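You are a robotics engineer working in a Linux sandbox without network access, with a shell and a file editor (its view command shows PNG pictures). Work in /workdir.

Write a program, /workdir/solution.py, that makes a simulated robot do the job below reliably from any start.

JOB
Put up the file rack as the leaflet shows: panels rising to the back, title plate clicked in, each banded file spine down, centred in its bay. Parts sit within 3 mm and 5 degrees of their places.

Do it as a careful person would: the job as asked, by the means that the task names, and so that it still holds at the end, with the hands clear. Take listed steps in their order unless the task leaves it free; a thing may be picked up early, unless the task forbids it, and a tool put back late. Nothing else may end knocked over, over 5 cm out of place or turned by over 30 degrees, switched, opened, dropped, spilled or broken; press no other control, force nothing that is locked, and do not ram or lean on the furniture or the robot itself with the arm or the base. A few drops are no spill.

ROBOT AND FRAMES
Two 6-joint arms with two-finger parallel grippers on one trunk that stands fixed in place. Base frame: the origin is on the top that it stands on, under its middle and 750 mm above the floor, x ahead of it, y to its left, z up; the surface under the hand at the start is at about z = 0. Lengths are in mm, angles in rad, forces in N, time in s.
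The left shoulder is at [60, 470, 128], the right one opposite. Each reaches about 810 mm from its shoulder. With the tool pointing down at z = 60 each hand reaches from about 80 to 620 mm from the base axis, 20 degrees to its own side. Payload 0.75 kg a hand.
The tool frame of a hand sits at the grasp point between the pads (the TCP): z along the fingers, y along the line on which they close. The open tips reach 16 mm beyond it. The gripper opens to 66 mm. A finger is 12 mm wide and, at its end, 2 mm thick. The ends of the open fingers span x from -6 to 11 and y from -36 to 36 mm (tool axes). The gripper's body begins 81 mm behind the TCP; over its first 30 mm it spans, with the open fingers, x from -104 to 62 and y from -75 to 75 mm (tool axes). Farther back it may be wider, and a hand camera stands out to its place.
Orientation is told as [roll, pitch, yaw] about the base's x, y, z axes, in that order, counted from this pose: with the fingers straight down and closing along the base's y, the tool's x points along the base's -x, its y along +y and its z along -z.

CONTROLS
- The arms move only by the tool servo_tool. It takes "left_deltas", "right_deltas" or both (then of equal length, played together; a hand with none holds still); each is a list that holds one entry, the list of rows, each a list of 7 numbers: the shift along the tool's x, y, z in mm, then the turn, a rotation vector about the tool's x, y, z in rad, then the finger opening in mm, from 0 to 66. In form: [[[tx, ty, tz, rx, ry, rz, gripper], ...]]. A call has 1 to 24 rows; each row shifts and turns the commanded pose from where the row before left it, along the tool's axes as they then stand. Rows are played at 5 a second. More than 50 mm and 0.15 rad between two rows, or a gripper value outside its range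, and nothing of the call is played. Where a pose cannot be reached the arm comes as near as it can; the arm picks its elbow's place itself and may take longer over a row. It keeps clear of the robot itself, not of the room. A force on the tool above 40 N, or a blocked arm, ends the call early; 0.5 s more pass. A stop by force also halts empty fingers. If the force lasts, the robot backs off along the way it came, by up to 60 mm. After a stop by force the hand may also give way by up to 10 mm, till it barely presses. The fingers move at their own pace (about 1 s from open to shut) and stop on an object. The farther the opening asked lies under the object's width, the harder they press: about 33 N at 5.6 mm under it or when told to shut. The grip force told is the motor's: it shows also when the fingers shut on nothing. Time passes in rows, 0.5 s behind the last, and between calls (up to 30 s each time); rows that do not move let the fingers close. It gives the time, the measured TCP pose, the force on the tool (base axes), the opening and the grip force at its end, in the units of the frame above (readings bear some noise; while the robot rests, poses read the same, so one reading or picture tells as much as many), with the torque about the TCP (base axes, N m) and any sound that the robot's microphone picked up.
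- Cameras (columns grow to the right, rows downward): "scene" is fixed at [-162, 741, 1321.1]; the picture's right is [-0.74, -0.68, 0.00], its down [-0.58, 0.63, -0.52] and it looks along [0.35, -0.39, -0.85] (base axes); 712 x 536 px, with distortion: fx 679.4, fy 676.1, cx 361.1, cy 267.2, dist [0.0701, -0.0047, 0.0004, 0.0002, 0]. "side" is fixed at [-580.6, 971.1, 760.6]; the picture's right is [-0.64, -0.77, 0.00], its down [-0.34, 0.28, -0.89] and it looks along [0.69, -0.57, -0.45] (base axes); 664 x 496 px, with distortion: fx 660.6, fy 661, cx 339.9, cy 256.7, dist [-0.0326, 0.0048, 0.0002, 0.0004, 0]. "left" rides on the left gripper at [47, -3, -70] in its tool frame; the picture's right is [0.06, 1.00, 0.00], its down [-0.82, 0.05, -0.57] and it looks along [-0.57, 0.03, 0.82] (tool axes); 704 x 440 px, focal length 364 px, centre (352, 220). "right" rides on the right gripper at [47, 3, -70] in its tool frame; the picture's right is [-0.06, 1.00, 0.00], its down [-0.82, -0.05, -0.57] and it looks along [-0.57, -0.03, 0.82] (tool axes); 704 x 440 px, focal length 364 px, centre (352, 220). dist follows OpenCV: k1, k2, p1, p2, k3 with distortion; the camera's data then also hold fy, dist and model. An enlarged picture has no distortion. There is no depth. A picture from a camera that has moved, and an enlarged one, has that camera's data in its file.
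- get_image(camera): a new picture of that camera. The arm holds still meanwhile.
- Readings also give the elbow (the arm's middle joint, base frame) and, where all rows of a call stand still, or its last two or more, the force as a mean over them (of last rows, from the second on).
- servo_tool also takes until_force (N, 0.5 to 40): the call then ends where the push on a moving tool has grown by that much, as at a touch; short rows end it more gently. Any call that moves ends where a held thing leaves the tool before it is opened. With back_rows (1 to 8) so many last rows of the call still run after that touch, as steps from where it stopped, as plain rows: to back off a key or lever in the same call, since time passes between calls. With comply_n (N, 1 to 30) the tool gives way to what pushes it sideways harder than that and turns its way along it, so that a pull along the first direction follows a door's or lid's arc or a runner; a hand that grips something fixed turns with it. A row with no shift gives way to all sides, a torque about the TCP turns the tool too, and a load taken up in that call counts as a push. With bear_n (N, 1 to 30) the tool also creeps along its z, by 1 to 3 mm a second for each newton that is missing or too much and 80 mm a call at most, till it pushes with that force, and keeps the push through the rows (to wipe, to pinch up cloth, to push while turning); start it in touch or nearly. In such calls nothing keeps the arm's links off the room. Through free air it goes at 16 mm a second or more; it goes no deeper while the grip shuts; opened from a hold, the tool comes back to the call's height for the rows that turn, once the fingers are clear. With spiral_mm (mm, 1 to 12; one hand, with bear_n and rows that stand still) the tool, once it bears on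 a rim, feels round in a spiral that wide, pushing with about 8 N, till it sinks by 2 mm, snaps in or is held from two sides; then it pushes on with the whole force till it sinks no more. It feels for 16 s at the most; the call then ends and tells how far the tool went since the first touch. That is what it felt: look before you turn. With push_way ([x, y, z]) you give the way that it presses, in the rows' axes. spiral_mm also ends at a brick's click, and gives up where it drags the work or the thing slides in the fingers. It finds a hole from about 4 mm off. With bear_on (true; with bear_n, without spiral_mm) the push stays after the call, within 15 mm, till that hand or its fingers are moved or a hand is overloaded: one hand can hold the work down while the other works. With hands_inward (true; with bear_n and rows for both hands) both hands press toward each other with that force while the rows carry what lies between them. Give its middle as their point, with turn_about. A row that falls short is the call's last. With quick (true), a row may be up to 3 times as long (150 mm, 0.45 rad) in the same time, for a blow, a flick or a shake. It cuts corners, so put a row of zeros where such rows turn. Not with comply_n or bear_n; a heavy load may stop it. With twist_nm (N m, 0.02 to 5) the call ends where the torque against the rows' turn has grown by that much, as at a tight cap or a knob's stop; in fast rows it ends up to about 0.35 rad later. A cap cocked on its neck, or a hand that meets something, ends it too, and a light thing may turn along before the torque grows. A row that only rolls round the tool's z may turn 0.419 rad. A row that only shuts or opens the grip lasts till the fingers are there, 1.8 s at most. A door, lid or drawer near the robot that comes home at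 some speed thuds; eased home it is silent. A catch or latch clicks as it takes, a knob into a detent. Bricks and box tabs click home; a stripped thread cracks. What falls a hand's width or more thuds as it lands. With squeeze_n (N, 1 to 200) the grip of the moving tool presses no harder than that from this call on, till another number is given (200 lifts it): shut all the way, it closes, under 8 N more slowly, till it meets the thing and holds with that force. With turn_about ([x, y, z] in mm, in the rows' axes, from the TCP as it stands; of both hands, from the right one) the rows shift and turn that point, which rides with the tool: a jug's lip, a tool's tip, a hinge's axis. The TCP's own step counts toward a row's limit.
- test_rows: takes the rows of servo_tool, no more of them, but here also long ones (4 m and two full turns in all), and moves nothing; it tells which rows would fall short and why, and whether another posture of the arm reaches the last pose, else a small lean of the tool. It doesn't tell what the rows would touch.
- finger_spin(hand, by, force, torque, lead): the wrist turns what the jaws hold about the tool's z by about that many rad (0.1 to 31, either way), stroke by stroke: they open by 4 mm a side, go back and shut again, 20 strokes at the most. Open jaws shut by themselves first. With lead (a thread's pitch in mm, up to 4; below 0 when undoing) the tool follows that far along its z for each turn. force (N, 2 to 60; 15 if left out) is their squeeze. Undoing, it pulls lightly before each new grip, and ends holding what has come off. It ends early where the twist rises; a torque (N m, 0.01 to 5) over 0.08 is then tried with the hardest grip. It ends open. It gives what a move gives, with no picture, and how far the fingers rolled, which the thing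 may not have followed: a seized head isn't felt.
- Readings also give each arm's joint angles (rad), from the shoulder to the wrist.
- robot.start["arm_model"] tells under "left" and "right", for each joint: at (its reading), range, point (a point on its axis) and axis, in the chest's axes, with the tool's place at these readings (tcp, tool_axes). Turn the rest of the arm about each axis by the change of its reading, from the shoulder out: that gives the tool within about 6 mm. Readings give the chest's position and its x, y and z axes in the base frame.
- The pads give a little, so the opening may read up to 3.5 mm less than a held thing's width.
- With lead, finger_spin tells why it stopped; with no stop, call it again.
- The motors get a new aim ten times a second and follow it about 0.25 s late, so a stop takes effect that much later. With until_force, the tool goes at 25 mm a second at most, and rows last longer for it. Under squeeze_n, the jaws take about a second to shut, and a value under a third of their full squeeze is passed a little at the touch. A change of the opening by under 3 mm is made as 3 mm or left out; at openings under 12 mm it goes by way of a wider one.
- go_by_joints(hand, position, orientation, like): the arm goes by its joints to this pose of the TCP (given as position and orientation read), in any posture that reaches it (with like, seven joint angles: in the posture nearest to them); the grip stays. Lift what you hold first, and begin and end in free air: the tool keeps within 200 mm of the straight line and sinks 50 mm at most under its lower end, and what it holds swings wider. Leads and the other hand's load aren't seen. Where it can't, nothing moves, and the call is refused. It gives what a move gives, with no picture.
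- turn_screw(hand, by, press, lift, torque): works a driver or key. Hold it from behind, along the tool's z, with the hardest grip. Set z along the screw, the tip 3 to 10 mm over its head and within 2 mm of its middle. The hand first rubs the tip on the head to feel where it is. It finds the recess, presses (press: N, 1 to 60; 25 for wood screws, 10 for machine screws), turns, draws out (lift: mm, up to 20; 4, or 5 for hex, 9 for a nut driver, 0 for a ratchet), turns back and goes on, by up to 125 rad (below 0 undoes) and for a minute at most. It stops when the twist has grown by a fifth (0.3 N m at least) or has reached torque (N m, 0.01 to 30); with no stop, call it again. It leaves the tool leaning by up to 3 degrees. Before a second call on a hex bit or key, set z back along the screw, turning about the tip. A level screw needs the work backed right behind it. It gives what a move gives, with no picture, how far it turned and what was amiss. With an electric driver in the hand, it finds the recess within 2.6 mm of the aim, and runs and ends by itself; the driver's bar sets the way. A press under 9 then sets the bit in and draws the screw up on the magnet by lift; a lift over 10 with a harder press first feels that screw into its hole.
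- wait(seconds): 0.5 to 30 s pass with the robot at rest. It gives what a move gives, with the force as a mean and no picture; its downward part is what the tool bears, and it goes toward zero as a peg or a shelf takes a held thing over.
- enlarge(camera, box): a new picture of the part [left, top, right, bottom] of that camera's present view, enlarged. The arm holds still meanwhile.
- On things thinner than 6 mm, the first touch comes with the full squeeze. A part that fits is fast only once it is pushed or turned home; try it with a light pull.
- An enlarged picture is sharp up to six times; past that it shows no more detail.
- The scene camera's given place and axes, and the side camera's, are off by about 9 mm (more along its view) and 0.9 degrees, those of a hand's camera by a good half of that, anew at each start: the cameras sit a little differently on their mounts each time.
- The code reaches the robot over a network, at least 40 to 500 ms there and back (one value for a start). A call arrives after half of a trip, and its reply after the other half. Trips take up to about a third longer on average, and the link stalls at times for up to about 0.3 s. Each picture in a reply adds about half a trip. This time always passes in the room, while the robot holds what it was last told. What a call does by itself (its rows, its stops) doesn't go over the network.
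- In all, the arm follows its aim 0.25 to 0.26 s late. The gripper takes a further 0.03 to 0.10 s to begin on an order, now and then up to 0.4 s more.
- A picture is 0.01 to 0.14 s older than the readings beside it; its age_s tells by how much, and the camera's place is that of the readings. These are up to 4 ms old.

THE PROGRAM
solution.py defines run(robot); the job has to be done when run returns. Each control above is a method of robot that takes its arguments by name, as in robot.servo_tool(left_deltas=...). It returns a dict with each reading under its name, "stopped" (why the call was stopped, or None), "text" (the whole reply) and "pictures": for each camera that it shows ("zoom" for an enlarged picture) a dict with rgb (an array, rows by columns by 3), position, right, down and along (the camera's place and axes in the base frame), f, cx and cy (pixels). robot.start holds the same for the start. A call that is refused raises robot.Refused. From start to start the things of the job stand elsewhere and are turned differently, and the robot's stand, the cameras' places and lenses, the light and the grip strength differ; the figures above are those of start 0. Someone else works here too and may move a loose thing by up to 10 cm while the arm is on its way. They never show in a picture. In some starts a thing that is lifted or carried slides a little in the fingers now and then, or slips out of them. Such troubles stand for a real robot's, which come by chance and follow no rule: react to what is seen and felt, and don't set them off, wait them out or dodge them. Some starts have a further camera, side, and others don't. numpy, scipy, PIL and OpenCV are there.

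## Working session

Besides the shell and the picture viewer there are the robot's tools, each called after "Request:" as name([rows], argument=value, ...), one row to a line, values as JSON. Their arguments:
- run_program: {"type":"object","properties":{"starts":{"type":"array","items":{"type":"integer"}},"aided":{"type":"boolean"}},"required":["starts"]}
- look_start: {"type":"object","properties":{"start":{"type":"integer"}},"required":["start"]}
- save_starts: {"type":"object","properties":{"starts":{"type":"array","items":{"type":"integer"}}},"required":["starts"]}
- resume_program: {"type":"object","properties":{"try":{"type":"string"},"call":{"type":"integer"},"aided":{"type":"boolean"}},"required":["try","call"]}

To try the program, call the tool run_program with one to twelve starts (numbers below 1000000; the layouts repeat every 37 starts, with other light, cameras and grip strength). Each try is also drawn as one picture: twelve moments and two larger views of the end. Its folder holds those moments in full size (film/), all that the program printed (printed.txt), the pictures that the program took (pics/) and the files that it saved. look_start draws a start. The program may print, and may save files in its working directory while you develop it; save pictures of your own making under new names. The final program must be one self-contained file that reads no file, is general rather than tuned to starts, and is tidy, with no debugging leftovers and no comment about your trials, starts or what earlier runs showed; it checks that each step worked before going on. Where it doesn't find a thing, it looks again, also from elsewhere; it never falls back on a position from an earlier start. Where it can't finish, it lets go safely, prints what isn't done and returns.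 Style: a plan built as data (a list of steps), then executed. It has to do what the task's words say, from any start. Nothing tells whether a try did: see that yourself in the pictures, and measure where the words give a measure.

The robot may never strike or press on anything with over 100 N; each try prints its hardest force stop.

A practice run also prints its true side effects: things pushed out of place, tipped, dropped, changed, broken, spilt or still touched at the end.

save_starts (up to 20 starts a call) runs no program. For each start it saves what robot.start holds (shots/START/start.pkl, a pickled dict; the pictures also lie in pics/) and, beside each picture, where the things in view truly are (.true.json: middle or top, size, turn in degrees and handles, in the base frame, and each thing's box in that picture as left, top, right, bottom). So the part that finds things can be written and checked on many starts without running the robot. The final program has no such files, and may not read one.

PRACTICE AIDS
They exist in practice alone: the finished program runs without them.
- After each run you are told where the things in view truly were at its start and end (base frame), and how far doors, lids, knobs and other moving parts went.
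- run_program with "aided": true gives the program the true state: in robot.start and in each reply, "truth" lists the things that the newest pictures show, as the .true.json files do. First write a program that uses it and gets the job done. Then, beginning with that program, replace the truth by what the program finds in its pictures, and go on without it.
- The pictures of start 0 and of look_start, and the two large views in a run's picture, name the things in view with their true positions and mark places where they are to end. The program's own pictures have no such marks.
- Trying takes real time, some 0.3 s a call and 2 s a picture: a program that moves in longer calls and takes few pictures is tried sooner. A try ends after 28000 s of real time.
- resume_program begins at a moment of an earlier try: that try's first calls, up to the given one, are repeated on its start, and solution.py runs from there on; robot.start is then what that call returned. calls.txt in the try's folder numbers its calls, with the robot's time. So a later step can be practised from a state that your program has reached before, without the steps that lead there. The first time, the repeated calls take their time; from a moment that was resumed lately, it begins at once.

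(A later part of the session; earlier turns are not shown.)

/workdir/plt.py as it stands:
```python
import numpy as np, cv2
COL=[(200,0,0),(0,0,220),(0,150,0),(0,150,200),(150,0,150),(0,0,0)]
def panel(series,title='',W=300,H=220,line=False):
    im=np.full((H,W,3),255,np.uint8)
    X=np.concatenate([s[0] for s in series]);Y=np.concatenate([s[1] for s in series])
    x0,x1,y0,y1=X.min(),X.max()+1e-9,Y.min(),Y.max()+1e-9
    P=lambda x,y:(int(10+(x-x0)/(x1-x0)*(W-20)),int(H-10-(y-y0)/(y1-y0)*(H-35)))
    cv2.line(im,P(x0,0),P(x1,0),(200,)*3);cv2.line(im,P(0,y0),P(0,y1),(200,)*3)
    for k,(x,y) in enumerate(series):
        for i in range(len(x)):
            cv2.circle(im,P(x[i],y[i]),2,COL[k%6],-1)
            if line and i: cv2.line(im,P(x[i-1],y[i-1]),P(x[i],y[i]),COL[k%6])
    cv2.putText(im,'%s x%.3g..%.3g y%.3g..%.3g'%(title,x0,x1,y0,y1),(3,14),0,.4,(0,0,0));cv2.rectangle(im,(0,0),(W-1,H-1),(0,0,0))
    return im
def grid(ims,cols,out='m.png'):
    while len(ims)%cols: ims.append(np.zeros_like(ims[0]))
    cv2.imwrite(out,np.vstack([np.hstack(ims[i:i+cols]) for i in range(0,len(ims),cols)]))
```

```bash
cd /workdir && cat src/c_view.py src/d_things.py
```

```text
# ---------------------------------------------------------------- pictures

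def camera_pose(picture):
    U, _, V = np.linalg.svd(np.c_[picture["right"], picture["down"], picture["along"]])
    T = shift(*picture["position"])
    T[:3, :3] = U @ V
    return T


def sample(image, uv):
    """Image values at a two-dimensional array of pixels."""
    uv = np.clip(uv, -1e4, 1e4).astype(np.float32)
    return cv2.remap(image, uv[..., 0], uv[..., 1], cv2.INTER_LINEAR, borderMode=cv2.BORDER_REPLICATE)


class View:
    """A picture from a hand's camera, with the joint angles at which it was taken."""

    def __init__(self, picture, arm, others=()):
        self.rgb = np.asarray(picture["rgb"], np.uint8)
        self.f, self.centre = picture["f"], np.array([picture["cx"], picture["cy"]]) - 0.5
        self.size = np.array(self.rgb.shape[1::-1])
        self.arm, self.gap, self.others = arm, round(arm.gap), list(others)
        self.angles = arm.ik(camera_pose(picture) @ inv(arm.told_mount))
        self.free = self.beside_fingers()

    @property
    def pose(self):
        return self.arm.fk(self.angles + self.arm.offset) @ self.arm.mount

    def project(self, points):
        """Pixels of points that are given in the camera's frame."""
        return self.f * points[..., :2] / np.maximum(points[..., 2:], 1.0) + self.centre

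    def beside_fingers(self):
        """The pixels that the hand's own fingers leave free."""
        mask = np.zeros(self.size[::-1], np.uint8)
        mask[3:-3, 3:-3] = 1
        for finger in fingers(self.gap):
            points = apply(inv(self.arm.mount), finger.points)
            hull = cv2.convexHull(self.project(points[points[:, 2] > 15]).astype(np.int32))
            cv2.fillConvexPoly(mask, hull, 0)
            cv2.polylines(mask, [hull], True, 0, int(0.09 * self.f))
        return mask

    def index(self, uv):
        u, v = (np.clip(uv[..., k] + 0.5, 0, self.size[k] - 1).astype(np.int32) for k in (0, 1))
        return v, u

    def sees(self, points, solids):
        """Which points of the room are in the picture and not behind one of the (pose, solid) pairs."""
        camera = self.pose
        seen = self.free[self.index(self.project(apply(inv(camera), points)))] > 0
        for pose, solid in [*solids, *self.others]:
            seen &= ~solid.hides(apply(inv(pose), points), apply(inv(pose), camera[:3, 3]))
        return seen

    @lru_cache(maxsize=5)
    def crests(self):
        """How clearly each pixel lies on an edge: 16 ways of growing brighter, then 8 of any change."""
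        gy, gx = np.gradient(cv2.GaussianBlur(np.log(self.rgb + np.float32(18)), (0, 0), 1.1), axis=(0, 1))
        mx, my, xx, xy, yy = (g.mean(2) for g in (gx, gy, gx * gx, gx * gy, gy * gy))
        maps = []
        for k in range(24):
            c, s = np.float32([np.cos(k * np.pi / 8), np.sin(k * np.pi / 8)])
            across = np.sqrt(abs(c * c * xx + 2 * c * s * xy + s * s * yy)) if k > 15 else c * mx + s * my
            r = np.maximum(across - 2 * np.sqrt(abs(s * s * xx - 2 * c * s * xy + c * c * yy)) - 0.003, 0)
            step = np.array([round(1.3 * float(s)), round(1.3 * float(c))])
            crest = (across >= np.roll(across, step, (0, 1))) & (across >= np.roll(across, -step, (0, 1)))
            maps.append((255 * crest * r / (r + 0.008)).astype(np.uint8))
        return maps

    @lru_cache(maxsize=8)
    def edge_maps(self, spread):
        """The same for an edge within `spread` pixels."""
        disc = cv2.getStructuringElement(cv2.MORPH_ELLIPSE, (2 * spread + 1,) * 2)
        maps = np.array([cv2.GaussianBlur(cv2.dilate(m, disc), (0, 0), 0.3 + 0.4 * spread) for m in self.crests()])
        maps[:, self.free == 0] = 40 + 12 * min(spread, 5)
        return maps

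    def scores(self, edges, poses, tolerance):
        """How well the edge samples match the picture at each of many poses, from 0 to 1."""
        poses = (inv(self.pose) @ poses).astype(np.float32)
        points, along, outward = (np.einsum("nij,mj->nmi", poses[:, :3, :3], edges[:, k:k + 3].astype(np.float32),
                                            optimize=True) for k in (0, 3, 6))
        points += poses[:, None, :3, 3]
        normal = np.cross(points, along)
        normal *= np.sign((normal * outward).sum(-1, keepdims=True))
        way = np.round(np.arctan2(normal[..., 1], normal[..., 0]) * 8 / np.pi).astype(int)
        way = np.where(edges[:, 9] != 0, (way + 8 * (edges[:, 9] < 0)) % 16, 16 + way % 8)
        spread = int(np.clip(round(tolerance * self.f / max(np.median(points[..., 2]), 150)), 1, 14))
        return self.edge_maps(spread)[(way, *self.index(self.project(points)))].mean(1) / 255

    def find_edges(self, edges, reach):
        """Search across each edge sample (camera frame): the pixels found, the normals, which count."""
        uv = self.project(edges[:, :3])
        normal = np.cross(edges[:, :3], edges[:, 3:6])
        normal = normal[:, :2] * np.sign((normal * edges[:, 6:9]).sum(1, keepdims=True) + 1e-9)
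        normal /= norm(normal, axis=1, keepdims=True) + 1e-9
        s = np.arange(-np.ceil(reach) - 3, np.ceil(reach) + 3.01, 0.5)
        line, along = uv[:, None] + normal[:, None] * s[:, None], normal[:, None, ::-1] * [-1, 1]
        shades = self.rgb + np.float32(18)
        profile = np.mean([sample(shades, line + k * along) for k in (-2, -1, 0, 1, 2)], axis=0)
        slope = 2 * gaussian_filter1d(profile / profile.mean(1, keepdims=True), 1.6, axis=1, order=1)
        strength = np.where(edges[:, 9:] != 0, edges[:, 9:] * slope.mean(2), np.sqrt((slope ** 2).mean(2)))
        crest = (strength >= np.roll(strength, 1, 1)) & (strength >= np.roll(strength, -1, 1)) & (strength > 0.008)
        worth = (crest * np.sqrt(abs(strength)) * np.exp(-(s / reach) ** 2))[:, 6:-6]
        i, best = np.arange(len(uv)), 6 + worth.argmax(1)
        before, peak, after = strength[i, best - 1], strength[i, best], strength[i, best + 1]
        found = s[best] + 0.25 * np.clip((before - after) / np.minimum(before - 2 * peak + after, -1e-9), -1, 1)
        return uv + normal * found[:, None], normal, worth.max(1) > 0


def distinct(found, score, apart, count):
    """The best few rows of a search that differ from each other by more than `apart` somewhere."""
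    kept = []
    for k in range(len(found)):
        if len(kept) < count and all((abs(found[k] - found[j]) > apart).any() for j in kept):
            kept.append(k)
    return found[kept], score[kept]


def search(sights, place, spans, steps, keep=60):
    """Scan a grid of parameters, narrowing in on those whose pose `place(x)` matches best.

    A sight is a view with the edge samples to look for. Gives parameters and scores, best first.
    """
    steps = np.array(steps, float)
    found = np.array(list(product(*(np.arange(-round(span / step), round(span / step) + 1) * step
                                    for span, step in zip(spans, steps)))))
    around = np.array(list(product((-1, 0, 1), repeat=len(steps))))
    while True:
        samples = max(len(edges) for _, edges in sights) * len(found)
        thin = max(1, int(samples / 2e6))
        score = np.concatenate([np.mean([view.scores(edges[::thin], place(part), 0.6 * steps[0])
                                         for view, edges in sights], axis=0)
                                for part in np.array_split(found, samples // thin // 250000 + 1)])
        order = np.argsort(-score)
        if steps[0] <= 1:
            return found[order], score[order]
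        steps /= 2
        best = found[order[:keep * (4 if steps[0] > 2 else 1)]]
        found = np.unique((best[:, None] + around * steps).reshape(-1, len(steps)).round(6), axis=0)


def fit(sights, poses, spreads, reaches=(4, 3, 2, 1.5), start=0.0):
    """Adjust parameters until the edge samples lie on the pictures' edges.

    `poses(x)` gives, for each sight, the samples' frame as seen from the camera; `spreads` tells
    how far each parameter may be from zero. Gives them, and for each sight the share that fits.
    """
    x, spreads = np.zeros(len(spreads)) + start, np.array(spreads, float)
    for reach in reaches:
        now, nudged = poses(x), [poses(x + d) for d in np.diag(1e-4 * spreads)]
        rows, shares = [], []
        for k, (view, edges) in enumerate(sights):
            here = moved(now[k], edges)
            scale = max(1.0, 0.6 * view.f / np.median(here[:, 2]))
            found, normal, good = view.find_edges(here, reach * scale)
            errors = np.array([((view.project(apply(P[k], edges[:, :3])) - found) * normal).sum(1) / scale
                               for P in [now, *nudged]])
            rows.append(np.c_[errors[0], 1e4 * (errors[1:] - errors[0]).T,
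                              np.full(len(edges), min(1.0, 60 / len(edges)))][good])
            shares.append(np.mean(good & (abs(errors[0]) < 1.0)))
        rows = np.vstack(rows)
        error, J, step = rows[:, 0], rows[:, 1:-1], np.zeros(len(x))
        for _ in range(5):
            weight = rows[:, -1] / (1 + ((error + J @ step) / (0.3 * reach)) ** 2) ** 2 / 0.6 ** 2
            step = -np.linalg.solve((J.T * weight) @ J + np.eye(len(x)), (J.T * weight) @ error + x / spreads)
        x += step * spreads
    return x, np.array(shares)


# ---------------------------------------------------------------- the things of the job

BASE_TOP, TENON = 28.0, 22.3
SLOTS = (100.0, 60.0, 20.0, -20.0, -60.0)
TITLE_SLOT = -104.3
NO_EDGES = np.zeros((0, 10))


class Thing:
    """A rigid thing. Upright parts have x along their length and the origin under their middle."""

    def __init__(self, kind, solids, edges, length=0.0, height=0.0, thickness=0.0, weight=0.0,
                 name=None, colour=None):
        self.kind, self.name, self.colour, self.solids, self.edges = kind, name or kind, colour, solids, edges
        self.length, self.height, self.thickness, self.weight = length, height, thickness, weight
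        self.across = np.eye(3)[1 if height else 2]
        self.support = self.local = self.home = self.source = self.taken_from = None

    @property
    def pose(self):
        if self.support is None or self.local is None:
            return self.local
        return None if self.support.pose is None else self.support.pose @ self.local

    @pose.setter
    def pose(self, T):
        self.local = inv(self.support.pose) @ T if self.support else T

    def rest_on(self, support):
        """From now on the thing moves with this support."""
        pose = self.pose
        self.support = support
        self.pose = pose

    def clear_edges(self, eye):
        """The edge samples that stand apart as seen from a point: of a narrow rim, only the outer ones."""
        way = eye - self.edges[:, :3]
        way /= norm(way, axis=1, keepdims=True)
        outward = self.edges[:, 6:9]
        face, rim = outward * self.across, outward * (1 - self.across)
        face, rim = ((way * v).sum(1) / (norm(v, axis=1) + 1e-9) for v in (face, rim))
        return self.edges[(rim * face <= 0) | ((face > 0) & (rim * self.thickness > 3.5))]

    @property
    def corners(self):
        return apply(self.pose, corners(*np.c_[self.edges[:, :3].min(0), self.edges[:, :3].max(0)]))


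def make_base():
    edges = [rectangle(x, BASE_TOP, 3.8, 60.8, 1) for x in SLOTS] + [rectangle(TITLE_SLOT, BASE_TOP, 3.9, 35.9, 1)]
    rim = plate_edges([(120, -120), (120, 120), (-120, 120), (-120, -120)], BASE_TOP, 8)
    edges.append(moved(shift(z=BASE_TOP / 2) @ turn("x", 90 * DEG), rim))
    return Thing("base", [box((-120, 120), (-120, 120), (0, BASE_TOP))], np.vstack(edges), thickness=BASE_TOP)


def plate_edges(outline, thickness, step):
    """The edges of both faces of a plate whose outline (x, z) runs anticlockwise."""
    edges = []
    for (x0, z0), (x1, z1) in zip(outline, outline[1:] + outline[:1]):
        for y in (-thickness / 2, thickness / 2):
            edges.append(edge((x0, y, z0), (x1, y, z1), (z1 - z0, np.sign(y), x0 - x1), 0, step))
    return np.vstack(edges)


def make_panel(height, radius=25.0):
    arc = [(75 - radius + radius * np.cos(a), height - radius + radius * np.sin(a))
           for a in np.linspace(0, np.pi / 2, 7)]
    half = [(60, 0), (60, TENON), (75, TENON), *arc]
    outline = half + [(-x, z) for x, z in half[::-1]]
    solids = [Solid([(x, y, z) for x, z in outline[2:-2] for y in (-3, 3)]), box((-60, 60), (-3, 3), (0, TENON + 1))]
    return Thing("panel", solids, plate_edges(outline, 6, 6), 150, height, 6, height / 180, f"{height} mm panel")


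def make_title():
    outline = [(35, 0), (35, 34), (-35, 34), (-35, 0)]
    ends = [edge((x, -3, 34), (x, 3, 34), (x, 0, 0), 0, 2) for x in (-35, 35)]
    return Thing("title", [box((-35, 35), (-3, 3), (0, 34))], np.vstack([plate_edges(outline, 6, 4), *ends]),
                 70, 34, 6, 0.5, "title plate")


def make_file(name, colour):
    edges = [plate_edges([(180, 0), (180, 235), (-180, 235), (-180, 0)], 18, 9)]
    for y in (-9, 9):
        label = moved(shift(0, y, 194) @ turn("x", 90 * DEG), rectangle(0, 0, 50, 15, 0, 6))
        edges += [label + [0, 0, 0, 0, 0, 0, 0, np.sign(y), 0, 0]]
    return Thing("file", [box((-180, 180), (-9, 9), (0, 235))], np.vstack(edges), 360, 235, 18, 4.5,
                 f"{name} file", colour)


def make_stand():
    walls = [box((-130, 130), (y - 13, y + 13), (0, 50)) for y in (-54, 0, 54)]
    walls += [box((-130, 130), (s * 93, s * 105), (0, 50)) for s in (-1, 1)]
    return Thing("stand", walls, NO_EDGES)


def make_holder():
    return Thing("holder", [box((-120, 120), (-105, 105), (0, 20))], rectangle(0, 20, 120, 105, 0, 9))


def on_desk(centre):
    """Poses for rows of (dy, dx, yaw): `centre` shifted along its own level axes and turned about the upright."""
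    def place(rows):
        poses = np.tile(np.eye(4), (len(rows), 1, 1))
        poses[:, :3, :3] = Rotation.from_rotvec(rows[:, 2:3] * [0, 0, 1]).as_matrix() @ centre[:3, :3]
        poses[:, :3, 3] = centre[:3, 3] + rows[:, 1::-1] @ turn("z", yaw_of(centre))[:3, :2].T
        return poses
    return place


def in_plane(pose, height):
    """Poses for rows of (dx, dz, tilt): an upright part shifted in its plane and tilted about its top."""
    return lambda rows: pose @ np.array([shift(x, 0, z + height) @ turn("y", tilt) @ shift(z=-height)
                                         for x, z, tilt in rows])


def leaning(pose, height):
    """Poses for rows of (dy,): a plate leaning in its slot, with its top so far to the side."""
    return lambda rows: pose @ np.array([shift(z=10) @ turn("x", -y / (height - 10)) @ shift(z=-10) for y, in rows])


def swaying(pose, height):
    """Poses for rows of (top, foot): an upright plate with its top and its foot so far to the side."""
    return lambda rows: pose @ np.array([shift(y=foot) @ turn("x", (foot - top) / height) for top, foot in rows])
```

```bash
cd /workdir && cat src/e_calib.py src/f_desk.py
```

```text
# ---------------------------------------------------------------- calibration

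FINGER_LINES = [((8, 33, 16), (-0.3, 33, 16)), ((-2.5, 33.2, 13.2), (-20, 37.7, -40)),
                ((3, 35.4, -6.6), (8.8, 38.1, -35)), ((0.1, 35.4, -7.3), (-10.7, 38.05, -40)),
                ((8.6, 36.3, 14), (16.7, 52.5, -25))]
FINGER_EDGES = np.vstack([edge(np.multiply(a, (1, s, 1)), np.multiply(b, (1, s, 1)), (1, s, 0), 0, dist(a, b) / 14)
                          for s in (-1, 1) for a, b in FINGER_LINES])
OFFSET_SPREADS = np.array([1.5, 0.7, 0.7, 3, 2, 3]) * DEG


def fit_mount(view):
    """How the camera sits on its hand, from the edges of the open fingers: the share that fits, the pose."""
    view = copy(view)
    view.free = np.ones_like(view.free)
    told, sights, results = view.arm.told_mount, [(view, FINGER_EDGES)], []
    tool = view.pose @ inv(told)
    found = search(sights, lambda rows: tool @ np.array([shift(*-row) for row in rows]),
                   (14, 12, 18), (2, 2, 2), 20)
    for row in distinct(*found, 1.5, 4)[0]:
        rough = shift(*row) @ told
        x, shares = fit(sights, lambda x: [inv(rough @ to_pose(x))], spreads(3, 0.4), (4, 3, 2, 1.5, 1))
        results.append((shares[0], to_vector(inv(told) @ rough @ to_pose(x))))
    return max(results, key=lambda result: result[0])


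def calibrate_mount(arm, views):
    good = list(islice((x for share, x in map(fit_mount, views) if share > 0.92), 3))
    if not good:
        raise Trouble(f"the {arm.side} camera does not make out its fingers")
    arm.mount = arm.told_mount @ to_pose(np.median(good, axis=0))


def sight_base(view, base, near, span):
    """The base in one picture, whatever the camera's errors: the share that fits, its pose there, its edges."""
    place, results = on_desk(near), []
    clear = base.clear_edges(apply(inv(near), view.pose[:3, 3]))
    found, _ = search([(view, clear)], place, (span, span, 12 * DEG), (8, 8, 4 * DEG))
    for pitch in (0, -40, 40, -80, 80):
        rough = place(found[:1])[0] @ shift(pitch, 0, BASE_TOP)
        edges = clear[view.sees(apply(rough @ shift(z=-BASE_TOP), clear[:, :3]), [])]
        if len(edges) > 0.45 * len(clear):
            def seen(x):
                return [inv(view.pose) @ rough @ to_pose(x) @ shift(z=-BASE_TOP)]
            x, shares = fit([(view, edges)], seen, spreads(15, 4), (8, 6, 4, 3, 2, 1.5))
            results.append((shares[0], seen(x)[0], edges))
    return max(results, key=lambda result: result[0], default=(0, None, None))


def calibrate_joints(sightings):
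    """Find the joints' reading errors from sightings (view, base in the view, edges). Gives the base's pose."""
    mounts = {view.arm: view.arm.mount for view, _, _ in sightings}
    rough = sightings[0][0].pose @ sightings[0][1]
    scale = np.r_[100, 100, 1, np.tile(np.r_[OFFSET_SPREADS, spreads(0.6, 0.15)], len(mounts))]

    def base_pose(x):
        return flat_pose(*(x[:3] + [rough[0, 3], rough[1, 3], yaw_of(rough)]))

    def poses(x):
        for (arm, mount), part in zip(mounts.items(), x[3:].reshape(-1, 12)):
            arm.offset, arm.mount = part[:6], mount @ to_pose(part[6:])
        return [inv(view.pose) @ base_pose(x) for view, _, _ in sightings]

    def errors(x):
        return np.concatenate([x] + [(view.project(apply(a, edges[::15, :3])) - view.project(apply(b, edges[::15, :3]))).ravel()
                                     for a, (view, b, edges) in zip(poses(x * scale), sightings)])

    x = least_squares(errors, np.zeros(len(scale)), loss="soft_l1").x * scale
    x, shares = fit([(view, edges) for view, _, edges in sightings], poses, scale, (4, 3, 2, 1.5, 1.5), x)
    poses(x)
    return base_pose(x), shares


# ---------------------------------------------------------------- looking and travelling

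EYE_OFFSETS = np.array(sorted(product(range(-120, 121, 30), range(-240, 241, 30), range(-60, 151, 30)), key=norm))


class Desk:
    """What is known of the desk, and the ways in which the arms look at it and travel over it."""

    def __init__(self, robot):
        self.robot = robot
        self.left, self.right = Arm(robot, "left"), Arm(robot, "right")
        self.base = make_base()
        self.things = [self.base]
        self.fixed = [(np.eye(4), solid) for solid in MAST + [box((-200, 900), (-900, 900), (-50, 0))]]
        self.fixed += [(shift(*arm.shoulder), PEDESTAL) for arm in (self.left, self.right)]
        self.unknown = [(np.eye(4), box((140, 900), (-900, 900), (0, 245)))]

    def other(self, arm):
        return self.right if arm is self.left else self.left

    def solids(self, *but):
        return [(thing.pose, solid) for thing in self.things if thing.pose is not None and thing not in but
                for solid in thing.solids]

    def room(self, arm, path, enough=30.0, but=()):
        """The free space round an arm and its load, at each step of a path."""
        upper, fore, *hand = arm.solids(path)
        load = [(hand[0][0] @ arm.in_hand, solid) for solid in arm.load.solids] if arm.load else []
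        others = self.solids(arm.load, *but) + self.unknown + self.fixed + self.other(arm).solids()
        least = clearances([fore, *hand, *load], others, enough)
        return np.minimum(least, clearances(load, [upper, fore], enough)) if load else least

    def plan(self, arm, poses, freedom, seed):
        """Bend a way through the poses until it is within reach and has room; its ends stay. None if it fails."""
        about = arm.in_hand @ shift(z=arm.load.height / 2) if arm.load else np.eye(4)
        counts, back = step_counts(poses, 30), inv(about)
        ends = self.room(arm, [arm.ik(poses[0]), arm.ik(poses[-1])])
        steps = np.arange(sum(counts) + 1)
        wanted = np.minimum(np.minimum(ends[0] + 5 * steps, ends[1] + 5 * steps[::-1]), 30)

        def bent(x):
            return [poses[0], *(T @ about @ to_pose(v * freedom) @ back for T, v in zip(poses[1:], x.reshape(-1, 6))),
                    poses[-1]]

        def faults(x):
            path = arm.route(bent(x), counts, about)
            return np.r_[x, np.maximum(wanted - self.room(arm, path), 0) / 4,
                         np.maximum([0.2, 0.1, 0.25, 0.2, 0.1, 0.2] - arm.slack(path), 0).ravel() * 25,
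                         np.maximum(abs(np.diff(path, axis=0)) - 0.25, 0).ravel() * 10]

        x = np.random.default_rng(seed).normal(0, min(seed, 0.8), 6 * (len(poses) - 2))
        if faults(x).max() > 0.5:
            x = least_squares(faults, x, ftol=0.02, max_nfev=25).x
        path = arm.route(bent(x), [3 * count for count in counts], about)
        roomy = (self.room(arm, path) > np.minimum(np.repeat(wanted, 3)[1:-1] - 6, 14)).all()
        return path if roomy and arm.slack(path[3:]).min() > 0 and abs(np.diff(path, axis=0)).max() < 0.4 else None

    def travel(self, arm, goal, ways=(), pace=40.0):
        """Take the hand to a pose by the first way that works: given ones, direct ones, or by its rest pose."""
        start, rest = arm.pose, self.rest_pose(arm)
        freedom = np.array([50, 50, 50, 10 * DEG, 2 * DEG, 15 * DEG]) if arm.load else spreads(50, 15)
        thirds = [blend(start, goal, s) for s in (1 / 3, 2 / 3)]
        ways = [*ways, thirds, [shift(z=80) @ blend(start, goal, s) for s in (0, 0.5, 1)],
                [shift(z=50) @ blend(start, rest, 0.3), rest, shift(z=50) @ blend(goal, rest, 0.3)]]
        for seed, vias in product(range(4), ways):
            path = self.plan(arm, [start, *vias, goal], freedom, seed)
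            if path is not None:
                return arm.follow(path, pace)
        raise Trouble(f"the {arm.side} arm finds no free way to {np.round(goal[:3, 3])}")

    def rest_pose(self, arm):
        return tool_pose((260, 0.9 * arm.shoulder[1], 340), 0, -10 * DEG)

    def rest(self, arm):
        self.travel(arm, self.rest_pose(arm))

    def vantage(self, arm, eye, target, yaw):
        """A pose with room and within reach that looks at the target from as near to `eye` as may be."""
        target, solids = np.array(target, float), self.fixed + self.other(arm).solids()
        for offset, more in product(EYE_OFFSETS, (0, 20, -20)):
            T = arm.gaze(eye + offset, target, yaw + more * DEG)
            if (arm.reaches(T, 0.12) and self.room(arm, [arm.ik(T)])[0] >= 25 and not any(
                    solid.hides(apply(inv(pose), [target]), apply(inv(pose), eye + offset)) for pose, solid in solids)):
                return T
        raise Trouble(f"the {arm.side} camera has no view of {np.round(target)}")

    def turn_to(self, arm, eye, target, yaw=0.0):
        goal = self.vantage(arm, eye, target, yaw)
        if arm.miss(goal) > 15:
            self.travel(arm, goal)

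    def look(self, arm, eye, target, yaw=0.0):
        self.turn_to(arm, eye, target, yaw)
        return self.shoot(arm)

    def shoot(self, arm, points=None):
        """A picture from a hand's camera; with points, an enlarged one that takes them in."""
        others = self.other(arm).solids()
        if points is None:
            return View(self.robot.get_image(camera=arm.side)["pictures"][arm.side], arm, others)
        whole = self.robot.start["pictures"][arm.side]
        size = np.array(whole["rgb"].shape[1::-1])
        seen = apply(inv(arm.pose @ arm.mount), points)
        uv = np.clip(whole["f"] * seen[:, :2] / np.maximum(seen[:, 2:], 1) + size / 2, 0, size)
        half = size / 2 * np.clip(((np.ptp(uv, axis=0) + 24) / size).max(), 1 / 5, 1)
        middle = np.clip((uv.min(0) + uv.max(0)) / 2, half, size - half)
        frame = [int(round(v)) for v in (*(middle - half), *(middle + half))]
        return View(self.robot.enlarge(camera=arm.side, box=frame)["pictures"]["zoom"], arm, others)

    def visible(self, view, thing):
        """The thing's edge samples that the view should show, but for those that touch another thing."""
        edges = thing.clear_edges(apply(inv(thing.pose), view.pose[:3, 3]))
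        points = apply(thing.pose, edges[:, :3])
        apart = [solid.distance(apply(inv(pose), points)) > 2.5 for pose, solid in self.solids(thing)]
        return edges[np.all([view.sees(points, self.solids()), *apart], axis=0)]

    def riders(self, support):
        return [thing for thing in self.things if thing.support is support]

    def locate(self, views, thing, place, spans, steps):
        """Move a thing, with all that rests on it, to the best of the poses `place(rows)`. Gives the score."""
        sights = [(view, np.vstack([self.visible(view, thing)] + [moved(rider.local, self.visible(view, rider))
                                                                  for rider in self.riders(thing)])) for view in views]
        sights = [sight for sight in sights if len(sight[1]) >= 8]
        if not sights:
            return 0.0
        found, score = search(sights, place, spans, steps)
        thing.pose = place(found[:1])[0]
        return score[0]

    def measure(self, views, freedoms, reaches=(6, 4, 3, 2, 1.5)):
        """Refine the poses of things, each as far as its freedom allows. Gives the share that fits for each."""
        things, stands = list(freedoms), sorted({tuple(view.angles.round(3)) for view in views})
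        pairs = [(view, thing, edges) for view in views for thing in things
                 if len(edges := self.visible(view, thing)) >= 8]
        if not pairs:
            return dict.fromkeys(things, 0.0)
        cameras = {view: (view.pose, len(things) + stands.index(tuple(view.angles.round(3)))) for view in views}

        def placed(thing, x):
            pivot = shift(z=0 if thing.support is self.base else thing.height)
            pose = placed(thing.support, x) @ thing.local if thing.support in things else thing.pose
            return pose @ pivot @ to_pose(x.reshape(-1, 6)[things.index(thing)]) @ inv(pivot)

        def poses(x):
            return [inv(cameras[view][0] @ to_pose(x.reshape(-1, 6)[cameras[view][1]])) @ placed(thing, x)
                    for view, thing, _ in pairs]

        scale = np.concatenate([*freedoms.values(), *[spreads(1.2, 0.3)] * len(stands)]) + 1e-6
        x, shares = fit([(view, edges) for view, _, edges in pairs], poses, scale, reaches)
        result = {}
        for thing, pose in [(thing, placed(thing, x)) for thing in things]:
            counts = np.array([len(edges) * (one is thing) for _, one, edges in pairs])
            result[thing] = shares @ counts / max(counts.sum(), 30)
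            thing.pose = pose
        for arm in (self.left, self.right):
            if arm.load in things:
                arm.in_hand = inv(arm.pose) @ arm.load.pose
        for view in views:  # DEV
            view.shifted = cameras[view][0] @ to_pose(x.reshape(-1, 6)[cameras[view][1]])  # DEV
        return result
```

```bash
cd /workdir && cat src/g_survey.py src/x_dev.py dev.py
```

```text
# ---------------------------------------------------------------- finding the things

# From the back of the rack to its front, as the leaflet shows.
HEIGHTS = (170, 150, 130, 110, 90)
COLOURS = {"yellow": (0.53, 0.44, 0.03), "purple": (0.29, 0.2, 0.51), "orange": (0.67, 0.31, 0.02),
           "blue": (0.06, 0.32, 0.62)}

# Places of the camera, counted from the base, and its yaw in degrees, for calibrating each arm.
STANDS = {"left": [((-110, 60, 390), 0), ((-130, -30, 380), 35), ((-60, 90, 390), 70), ((-190, 60, 380), -50),
                   ((-10, 170, 380), -90), ((-160, 130, 440), -20), ((-40, 30, 430), 20), ((-220, 0, 350), 0)],
          "right": [((-190, -120, 380), -10), ((-130, -150, 390), 40), ((-20, -170, 390), 100), ((-220, -60, 380), 60),
                    ((-60, -130, 390), 20), ((-240, -90, 350), 15), ((-170, -60, 440), 35), ((-110, -90, 370), 70)]}

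# How far a thing may be from where it is thought to be, along and about its own axes.
ON_DESK = np.array([5, 5, 0, 0, 0, 1.5 * DEG])
IN_SLOT = np.array([3, 5, 1, 1.5 * DEG, 0.3 * DEG, 1 * DEG])
IN_HAND = np.array([3, 2, 3, 0.6 * DEG, 1.5 * DEG, 0.8 * DEG])
SETTLED = np.array([0.5, 0.4, 0.2, 0.6 * DEG, 0.1 * DEG, 0.2 * DEG])


class Survey(Desk):
    """The parts of the rack, their places on the base, and the search for them."""

    def __init__(self, robot):
        super().__init__(robot)
        self.panels, self.title = [make_panel(height) for height in HEIGHTS], make_title()
        self.files = [make_file(*colour) for colour in COLOURS.items()]
        self.stand, self.holder, self.first_place = make_stand(), make_holder(), None
        self.things += [*self.panels, self.title, *self.files, self.stand, self.holder]
        for part in [*self.panels, self.title, *self.files]:
            part.support = part.source = self.stand if part.kind == "file" else self.holder
        for panel, x in zip(self.panels, SLOTS):
            panel.home = flat_pose(x, 0, -90 * DEG) @ shift(z=BASE_TOP - 20)
        self.title.home = flat_pose(TITLE_SLOT, 0, -90 * DEG) @ shift(z=BASE_TOP - 12)
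        for file, x in zip(self.files, SLOTS):
            file.home = flat_pose(x - 20, 0, 90 * DEG) @ shift(z=BASE_TOP)

    def spot_base(self, attempt):
        """Roughly where the base stands, from a sweep of the left camera."""
        for y in (200, 80, -40, 320):
            near = flat_pose(320, y + 40 * attempt, 0)
            view = self.look(self.left, apply(near, (-110 - 30 * attempt, 40, 390)), near[:3, 3])
            share, seen, _ = sight_base(view, self.base, near, 88)
            if share > 0.82:
                return flat_pose(*(view.pose @ seen)[:2, 3], 0)
        raise Trouble("the base is not to be seen")

    def get_bearings(self, attempt):
        """Find the base, and from pictures of it the errors of both arms and their cameras."""
        self.rest(self.right)
        near, sightings = self.spot_base(attempt), []
        for arm in (self.left, self.right):
            views, good = [], []
            for eye, yaw in STANDS[arm.side]:
                views.append(self.look(arm, apply(near, eye), apply(near, (0, 0, BASE_TOP)), yaw * DEG))
                share, seen, edges = sight_base(views[-1], self.base, near, 72)
                if share > 0.87 - 0.03 * attempt:
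                    good.append((views[-1], seen, edges))
                if len(good) == 5:
                    break
            if len(good) < 3:
                raise Trouble(f"the {arm.side} camera does not make out the base")
            calibrate_mount(arm, views)
            sightings += good
            self.rest(arm)
        self.base.pose, shares = calibrate_joints(sightings)
        self.first_place = self.base.pose
        print('  cal', shares, self.left.offset / DEG, self.right.offset / DEG)  # DEV
        NOTE('cal', self, self.base, {}, [])  # DEV
        if np.sort(shares)[1] < 0.7:
            raise Trouble("the pictures of the base do not agree")

    def find_files(self, attempt):
        """Find the row of files to the right of the base, and tell them apart by their colours."""
        arm, stand, files = self.right, self.stand, self.riders(self.stand)
        known = stand.pose is not None
        centre = stand.pose if known else self.base.pose @ shift(60, -320)
        slots = [file.local for file in files] if known else [shift(0, y, 8) for y in (-81, -27, 27, 81)]
        views = [self.look(arm, apply(centre, (-270, y + 30 * attempt, 440)), apply(centre, (-50, y, 220)))
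                 for y in (-120, 0, 120)]
        tops = [moved(slot, edge((-172, y, 235), (172, y, 235), (0, y, 0), 0, 12)) for slot in slots for y in (-9, 9)]
        place = on_desk(centre)
        found, _ = search([(view, np.vstack(tops)) for view in views], place, (200, 90, 33 * DEG), (8, 30, 3 * DEG))
        stand.pose = place(found[:1])[0]
        for file, slot in zip(files, slots):
            file.local = slot
        try:
            views += [self.look(arm, apply(stand.pose, (-330, y, 390)), apply(stand.pose, (-130, 0, 170)),
                                yaw_of(stand.pose)) for y in (110, -110)]
            self.locate(views, stand, on_desk(stand.pose), (8, 48, 2 * DEG), (4, 8, 1 * DEG))
            shares = self.measure(views, {stand: ON_DESK, **dict.fromkeys(files, IN_SLOT / 2)})
            seen = [(file.local, self.colour(views, file)) for file in files]
            errors, seen = min((([dist(file.colour, colour) for file, (_, colour) in zip(files, order)], order)
                                for order in permutations(seen)), key=lambda choice: norm(choice[0]))
            print('  files', np.array(errors), np.array(list(shares.values())))  # DEV
            if max(errors) > 0.3 or min(shares[file] for file in files) < 0.5:
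                raise Trouble("the files in the stand are not to be made out")
        except Trouble:
            stand.pose = centre if known else None
            raise
        for file, (slot, _) in zip(files, seen):
            file.local = slot
        for file in files: NOTE('found', self, file, {}, views if file is files[0] else [])  # DEV

    def colour(self, views, file):
        """The shares of red, green and blue on the upper part of a file's covers, where they are richest."""
        points = apply(file.pose, corners(np.r_[-160:-60:10, 60:110:10], (-9.5, 9.5), (170, 190, 210, 225)))
        pixels = np.vstack([view.rgb[view.index(view.project(apply(inv(view.pose), points)))]
                            [view.sees(points, self.solids())] for view in views
                            if abs(apply(inv(file.pose), view.pose[:3, 3])[1]) > 45] + [np.ones(3)]) + 3.0
        shares = pixels / pixels.sum(1, keepdims=True)
        richness = np.ptp(shares, axis=1)
        return np.median(shares[richness >= np.median(richness)], axis=0)

    def find_panels(self, attempt):
        """Find the holder to the left of the base, and tell the panels in it apart by their heights."""
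        arm, holder, centre = self.left, self.holder, flat_pose(315, self.base.pose[1, 3] + 325, 0)
        panels = [panel for panel in self.panels if panel.support is holder]
        views = [self.look(arm, apply(centre, (-125, y + 25 * attempt, 390)), apply(centre, (5, y / 2, 95)))
                 for y in (-120, -40, 40, 120)]
        slots = [shift(30, y, 5) for y in (-88, -44, 0, 44, 88)]
        ends = [moved(slot, edge((-75, y, 25), (-75, y, 65), (0, y, 0), 0, 8)) for slot in slots for y in (-3, 3)]
        place = on_desk(centre)
        found, _ = search([(view, np.vstack([holder.edges, *ends])) for view in views], place,
                          (132, 108, 21 * DEG), (6, 12, 3 * DEG))
        holder.pose, scores, leans = place(found[:1])[0], {}, {}
        for panel, (k, slot) in product(panels, enumerate(slots)):
            top = panel.edges[panel.edges[:, 2] > panel.height - 40]
            found, score = search([(view, top) for view in views], swaying(holder.pose @ slot, panel.height),
                                  (14, 0), (1, 1))
            scores[panel, k], leans[panel, k] = score[0], swaying(slot, panel.height)(found[:1])[0]
        order = max(permutations(range(5), len(panels)), key=lambda order: sum(map(scores.get, zip(panels, order))))
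        for panel, k in zip(panels, order):
            panel.local = leans[panel, k]
        shares = self.measure(views, {holder: ON_DESK, **dict.fromkeys(panels, IN_SLOT / 2)})
        print('  panels', order, np.array(list(shares.values())))  # DEV
        for part in panels: NOTE('found', self, part, {}, views if part is panels[0] else [])  # DEV
        if min(shares.values()) < 0.6:
            raise Trouble("the panels in the holder are not to be made out")

    def find_title(self, attempt):
        """Find the title plate, which stands in the holder before the panels."""
        title = self.title
        title.local = flat_pose(-95, 0, -90 * DEG) @ shift(z=8)
        target = apply(title.pose, (0, 0, 30))
        views = [self.look(self.left, target + (x, y, 230 + 30 * attempt), target, 0) for x, y in ((-90, -70), (-60, 60))]
        self.locate(views, title, on_desk(title.pose), (32, 32, 9 * DEG), (4, 4, 3 * DEG))
        shares = self.measure(views, {title: IN_SLOT})
        NOTE('found', self, title, shares, views)  # DEV
        if shares[title] < 0.6:
            raise Trouble("the title plate is not to be seen")

    def fence(self, _):
        """From now on, keep out of just those parts of the desk that have not been looked at."""
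        back = self.base.pose[0, 3] + 135
        self.unknown = [(self.stand.pose, box((-200, 400), (-600, -125), (0, 140))),
                        (self.holder.pose, box((-125, 400), (140, 500), (0, 90))),
                        (np.eye(4), box((back, 900), (self.stand.pose[1, 3] + 200, 900), (0, 270)))]

# ---- development helpers
import pickle,time
np.set_printoptions(precision=2,suppress=True,linewidth=200)
class Rec:
    def __init__(s,robot): s._r=robot; s.start=robot.start; s.Refused=robot.Refused; s.log=[]; s.truth={}; s._t(robot.start); s.n=0
    def _t(s,r):
        for t in r.get('truth',[]): s.truth[t['name']]=t
    def __getattr__(s,name):
        def f(**k):
            r=getattr(s._r,name)(**k); s._t(r); s.n+=1
            s.log.append(dict(n=s.n,name=name,args=k,r={a:b for a,b in r.items() if a!='pictures'}))
            ex=[l for l in r['text'].split('\n') if not l.startswith(('left_','right_','time','chest','left joints','right joints','taken','stops so far')) and 'f, cx' not in l]
            if ex and name!='test_rows': print('   #%d'%s.n,ex)
            return r
        return f
    def save(s): pickle.dump(s.log,open('log.pkl','wb'))
    def tr(s,*names):
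        for n,t in s.truth.items():
            if any(n.startswith(x) for x in names): print('   TRUE',n,t['centre'],t.get('yaw'),t.get('tilt'),t.get('foot_top_z'))
    def T(s,name):
        t=[t for n,t in s.truth.items() if n.startswith(name)][0]; return flat_pose(*t['centre'][:2],(t['yaw']+90)*DEG)
def fmt(T):
    return '%s %s'%(T[:3,3].round(1),np.degrees(Rotation.from_matrix(T[:3,:3]@DOWN[:3,:3]).as_euler('xyz')).round(1))
def fv(v): return '%s %s'%(np.round(v[:3],2),np.degrees(v[3:]).round(2))
DRIVES=[]
KEEP=[]
TN={'170':'tallest rack','150':'tall rack','130':'medium rack','110':'low rack','90 ':'lowest rack','tit':'title','bas':'slotted'}
def true_of(rb,part):
    key=TN.get(part.name[:3],part.name.split()[0]+' banded'); return [t for n,t in rb.truth.items() if n.startswith(key)][0]
def NOTE(tag,J,part,shares,views):
    rb=J.robot; s='  %s %s'%(tag,part.name[:6])
    if shares: s+=' sh %.2f/%.2f'%(shares.get(J.base,0),shares.get(part,0))
    if getattr(rb,'truth',0):
        t=true_of(rb,part); c=apply(part.pose,(0,0,part.height/2)); b=np.array(true_of(rb,J.base)['centre'])*[1,1,0]
        if part is J.base: s+=' err %s'%((c-b)[:2].round(1))
        else: s+=' err %s'%((c-J.base.pose[:3,3])-(t['centre']-b)).round(1)+' t%d'%t['tilt']
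        if part.support is J.base: s+=' lean '+''.join(str(int(true_of(rb,p)['tilt'])) for p in J.panels if p.support is J.base)
    if tag=='watch': s+=' fault '+fv(J.fault(part))
    print(s)
    KEEP.append((tag,[dict(rgb=v.rgb.astype(np.uint8),f=v.f,centre=v.centre,size=v.size,cam=v.pose,shifted=getattr(v,'shifted',v.pose),mask=np.packbits(v.free),others=v.others and [(T,S.points) for T,S in v.others]) for v in views],part.name,{**{t.name:t.pose for t in J.things},**{'on '+t.name:t.support.name for t in J.things if t.support}}))

_run=run
def run(robot):
    import sys,traceback
    out=sys.stdout; sys.stdout=open('dev.txt','w',buffering=1)
    try: _run(robot)
    except Exception: traceback.print_exc(file=sys.stdout); print('Could not: CRASH')
    finally:
        sys.stdout=out; pickle.dump(KEEP,open('keep.pkl','wb'))
        print(''.join([l[:130].rstrip()+'\n' for l in open('dev.txt') if l.startswith(('Could','The rack'))][:7]))
import glob,pickle,json,os
src=''.join(open(f).read() for f in sorted(glob.glob('/workdir/src/[a-x]*.py')))
exec(compile(src,'src','exec'))
class Fake:
    Refused=RuntimeError
    def __init__(s,n): s.start=pickle.load(open(f'/workdir/shots/{n}/start.pkl','rb'))
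import time
def dataset(d):
    st,V,tr=pickle.load(open(f'/workdir/runs/{d}/views.pkl','rb'))
    rb=Fake(0); rb.start=st; A={s:Arm(rb,s) for s in ('left','right')}; out=[]
    for tag,side,gap,p in V:
        A[side].gap=gap; v=View(p,A[side]); v.tag=tag; out.append(v)
    return A,out,tr
def draw(v,items,scale=1,mask=False):
    im=np.ascontiguousarray(v.rgb.astype(np.uint8)[...,::-1])
    if mask: im[v.free==0]//=2
    im=cv2.resize(im,None,fx=scale,fy=scale,interpolation=cv2.INTER_CUBIC)
    for k,P in enumerate(items):
        for u in (v.project(apply(inv(v.pose),P))+.5)*scale-.5:
            if abs(u).max()<5000: cv2.circle(im,(int(u[0]*16),int(u[1]*16)),12,[(0,255,0),(255,0,255),(255,255,0),(0,0,255),(0,255,255)][k%5],-1,cv2.LINE_AA,4)
    return im
from plt import grid
def calibrated(d):
    A,V,tr=dataset(d); f=f'/workdir/runs/{d}/cal.pkl'; base=make_base()
    if not os.path.exists(f):
        for a in A.values(): calibrate_mount(a,[v for v in V if v.arm is a])
        c=tr['slotted rack base']['centre']; Z=[]
        for v in V:
            if v.tag in('base','find'):
                sh,P,e=sight_base(v,base,flat_pose(c[0]+10,c[1]-20,0),72); print(round(sh,2),end=' ')
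                if sh>.75: Z.append((v,P,e))
        B,sh=calibrate_joints(Z); print(sh,B[:2,3]-c[:2])
        pickle.dump((B,[(a.offset,a.mount) for a in A.values()]),open(f,'wb'))
    base.pose,Q=pickle.load(open(f,'rb'))
    for a,(o,m) in zip(A.values(),Q): a.offset,a.mount=o,m
    for v in V: v.free=v.beside_fingers()
    return A,V,tr,base
DS=['011_start20','011_start26','011_start32','011_start1','011_start23']
class Sim(Fake):
    """kinematic stand-in: follows rows exactly"""
    def __init__(s,n):
        Fake.__init__(s,n); s.arms={k:Arm(s,k) for k in ('left','right')}; s.rows=0
    def servo_tool(s,**k):
        r={'stopped':None,'text':''}
        for side,a in s.arms.items():
            for row in k.get(side+'_deltas',[[]])[0]:
                a.aim=a.aim@to_pose(row[:6]); a.gap=row[6]; s.rows+=1; q=a.ik(a.aim)
                a.angles=np.clip(a.angles,q+a.lag_terms(q,np.ones(6))@a.lag,q+a.lag_terms(q,-np.ones(6))@a.lag)
            q=a.angles; r[side+'_joint angles']=np.insert(q*(1 if side=='right' else a.MIRROR),2,0); r[side+'_position']=a.fk(q)[:3,3]; r[side+'_finger_gap']=a.gap; r[side+'_force']=[0,0,0]
        return r
def truth(s):
    T={}
    for f in glob.glob(f'/workdir/shots/{s}/pics/*.true.json'):
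        for t in json.load(open(f))['things']: T[t['name']]=t
    return T
def tpose(T,name,z=0):
    t=[t for n,t in T.items() if n.startswith(name)][0]; return flat_pose(*t['centre'][:2],(t['yaw']+90)*DEG)@shift(z=z)
STARTS=sorted(map(int,os.listdir('/workdir/shots')))
class Loose(View):
    def __init__(s,d): s.__dict__.update(d); s.images={'free':s.mask}
    pose=property(lambda s:s.__dict__.get('shifted',s.cam))
def keep(d): return [(k[0],[Loose(v) for v in k[1]],*k[2:]) for k in pickle.load(open(f'/workdir/runs/{d}/keep.pkl','rb'))]
class Kept(View):
    def __init__(s,d):
        s.__dict__.update(d); s.free=np.unpackbits(d['mask'])[:s.size.prod()].reshape(s.size[::-1]); s.maps={}
        s.others=[(T,Solid(P)) for T,P in d['others']]; s.angles=to_vector(s.cam); s.use='cam'
    pose=property(lambda s:getattr(s,s.use))
def kept(d,pick=lambda tag,name:True):
    for tag,V,name,poses in pickle.load(open(f'/workdir/runs/{d}/keep.pkl','rb')):
        if V and pick(tag,name):
            J=Job(Fake(0))
            for t in J.things: t.pose=poses.get(t.name)
            for t in J.things:
                if poses.get('on '+t.name): t.rest_on([u for u in J.things if u.name==poses['on '+t.name]][0])
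            yield tag,J,[t for t in J.things if t.name==name][0],[Kept(v) for v in V]
def overlay(J,v,things,scale=1):
    v.use='shifted'; im=draw(v,[apply(t.pose,J.visible(v,t)[:,:3]) for t in things],scale); v.use='cam'; return im

from PIL import Image
def pics(run):
    out=[]
    for f in sorted(glob.glob(f'/workdir/runs/{run}/pics/*.png')):
        if '000_' in f: continue
        d=json.load(open(f[:-3]+'json')); d['rgb']=np.array(Image.open(f).convert('RGB')); d['side']='left' if 'left' in f[-12:] else 'right'; d['file']=f; out.append(d)
    return out
def replay(run):
    n=int(run.split('start')[1]); rb=Fake(n); rb.truth=truth(n); J=Job(rb); it=iter(pics(run))
    def look(arm,*a):
        d=next(it); assert d['side']==arm.side; return View(d,arm)
    J.look=look; J.rest=lambda a:0
    return J
```

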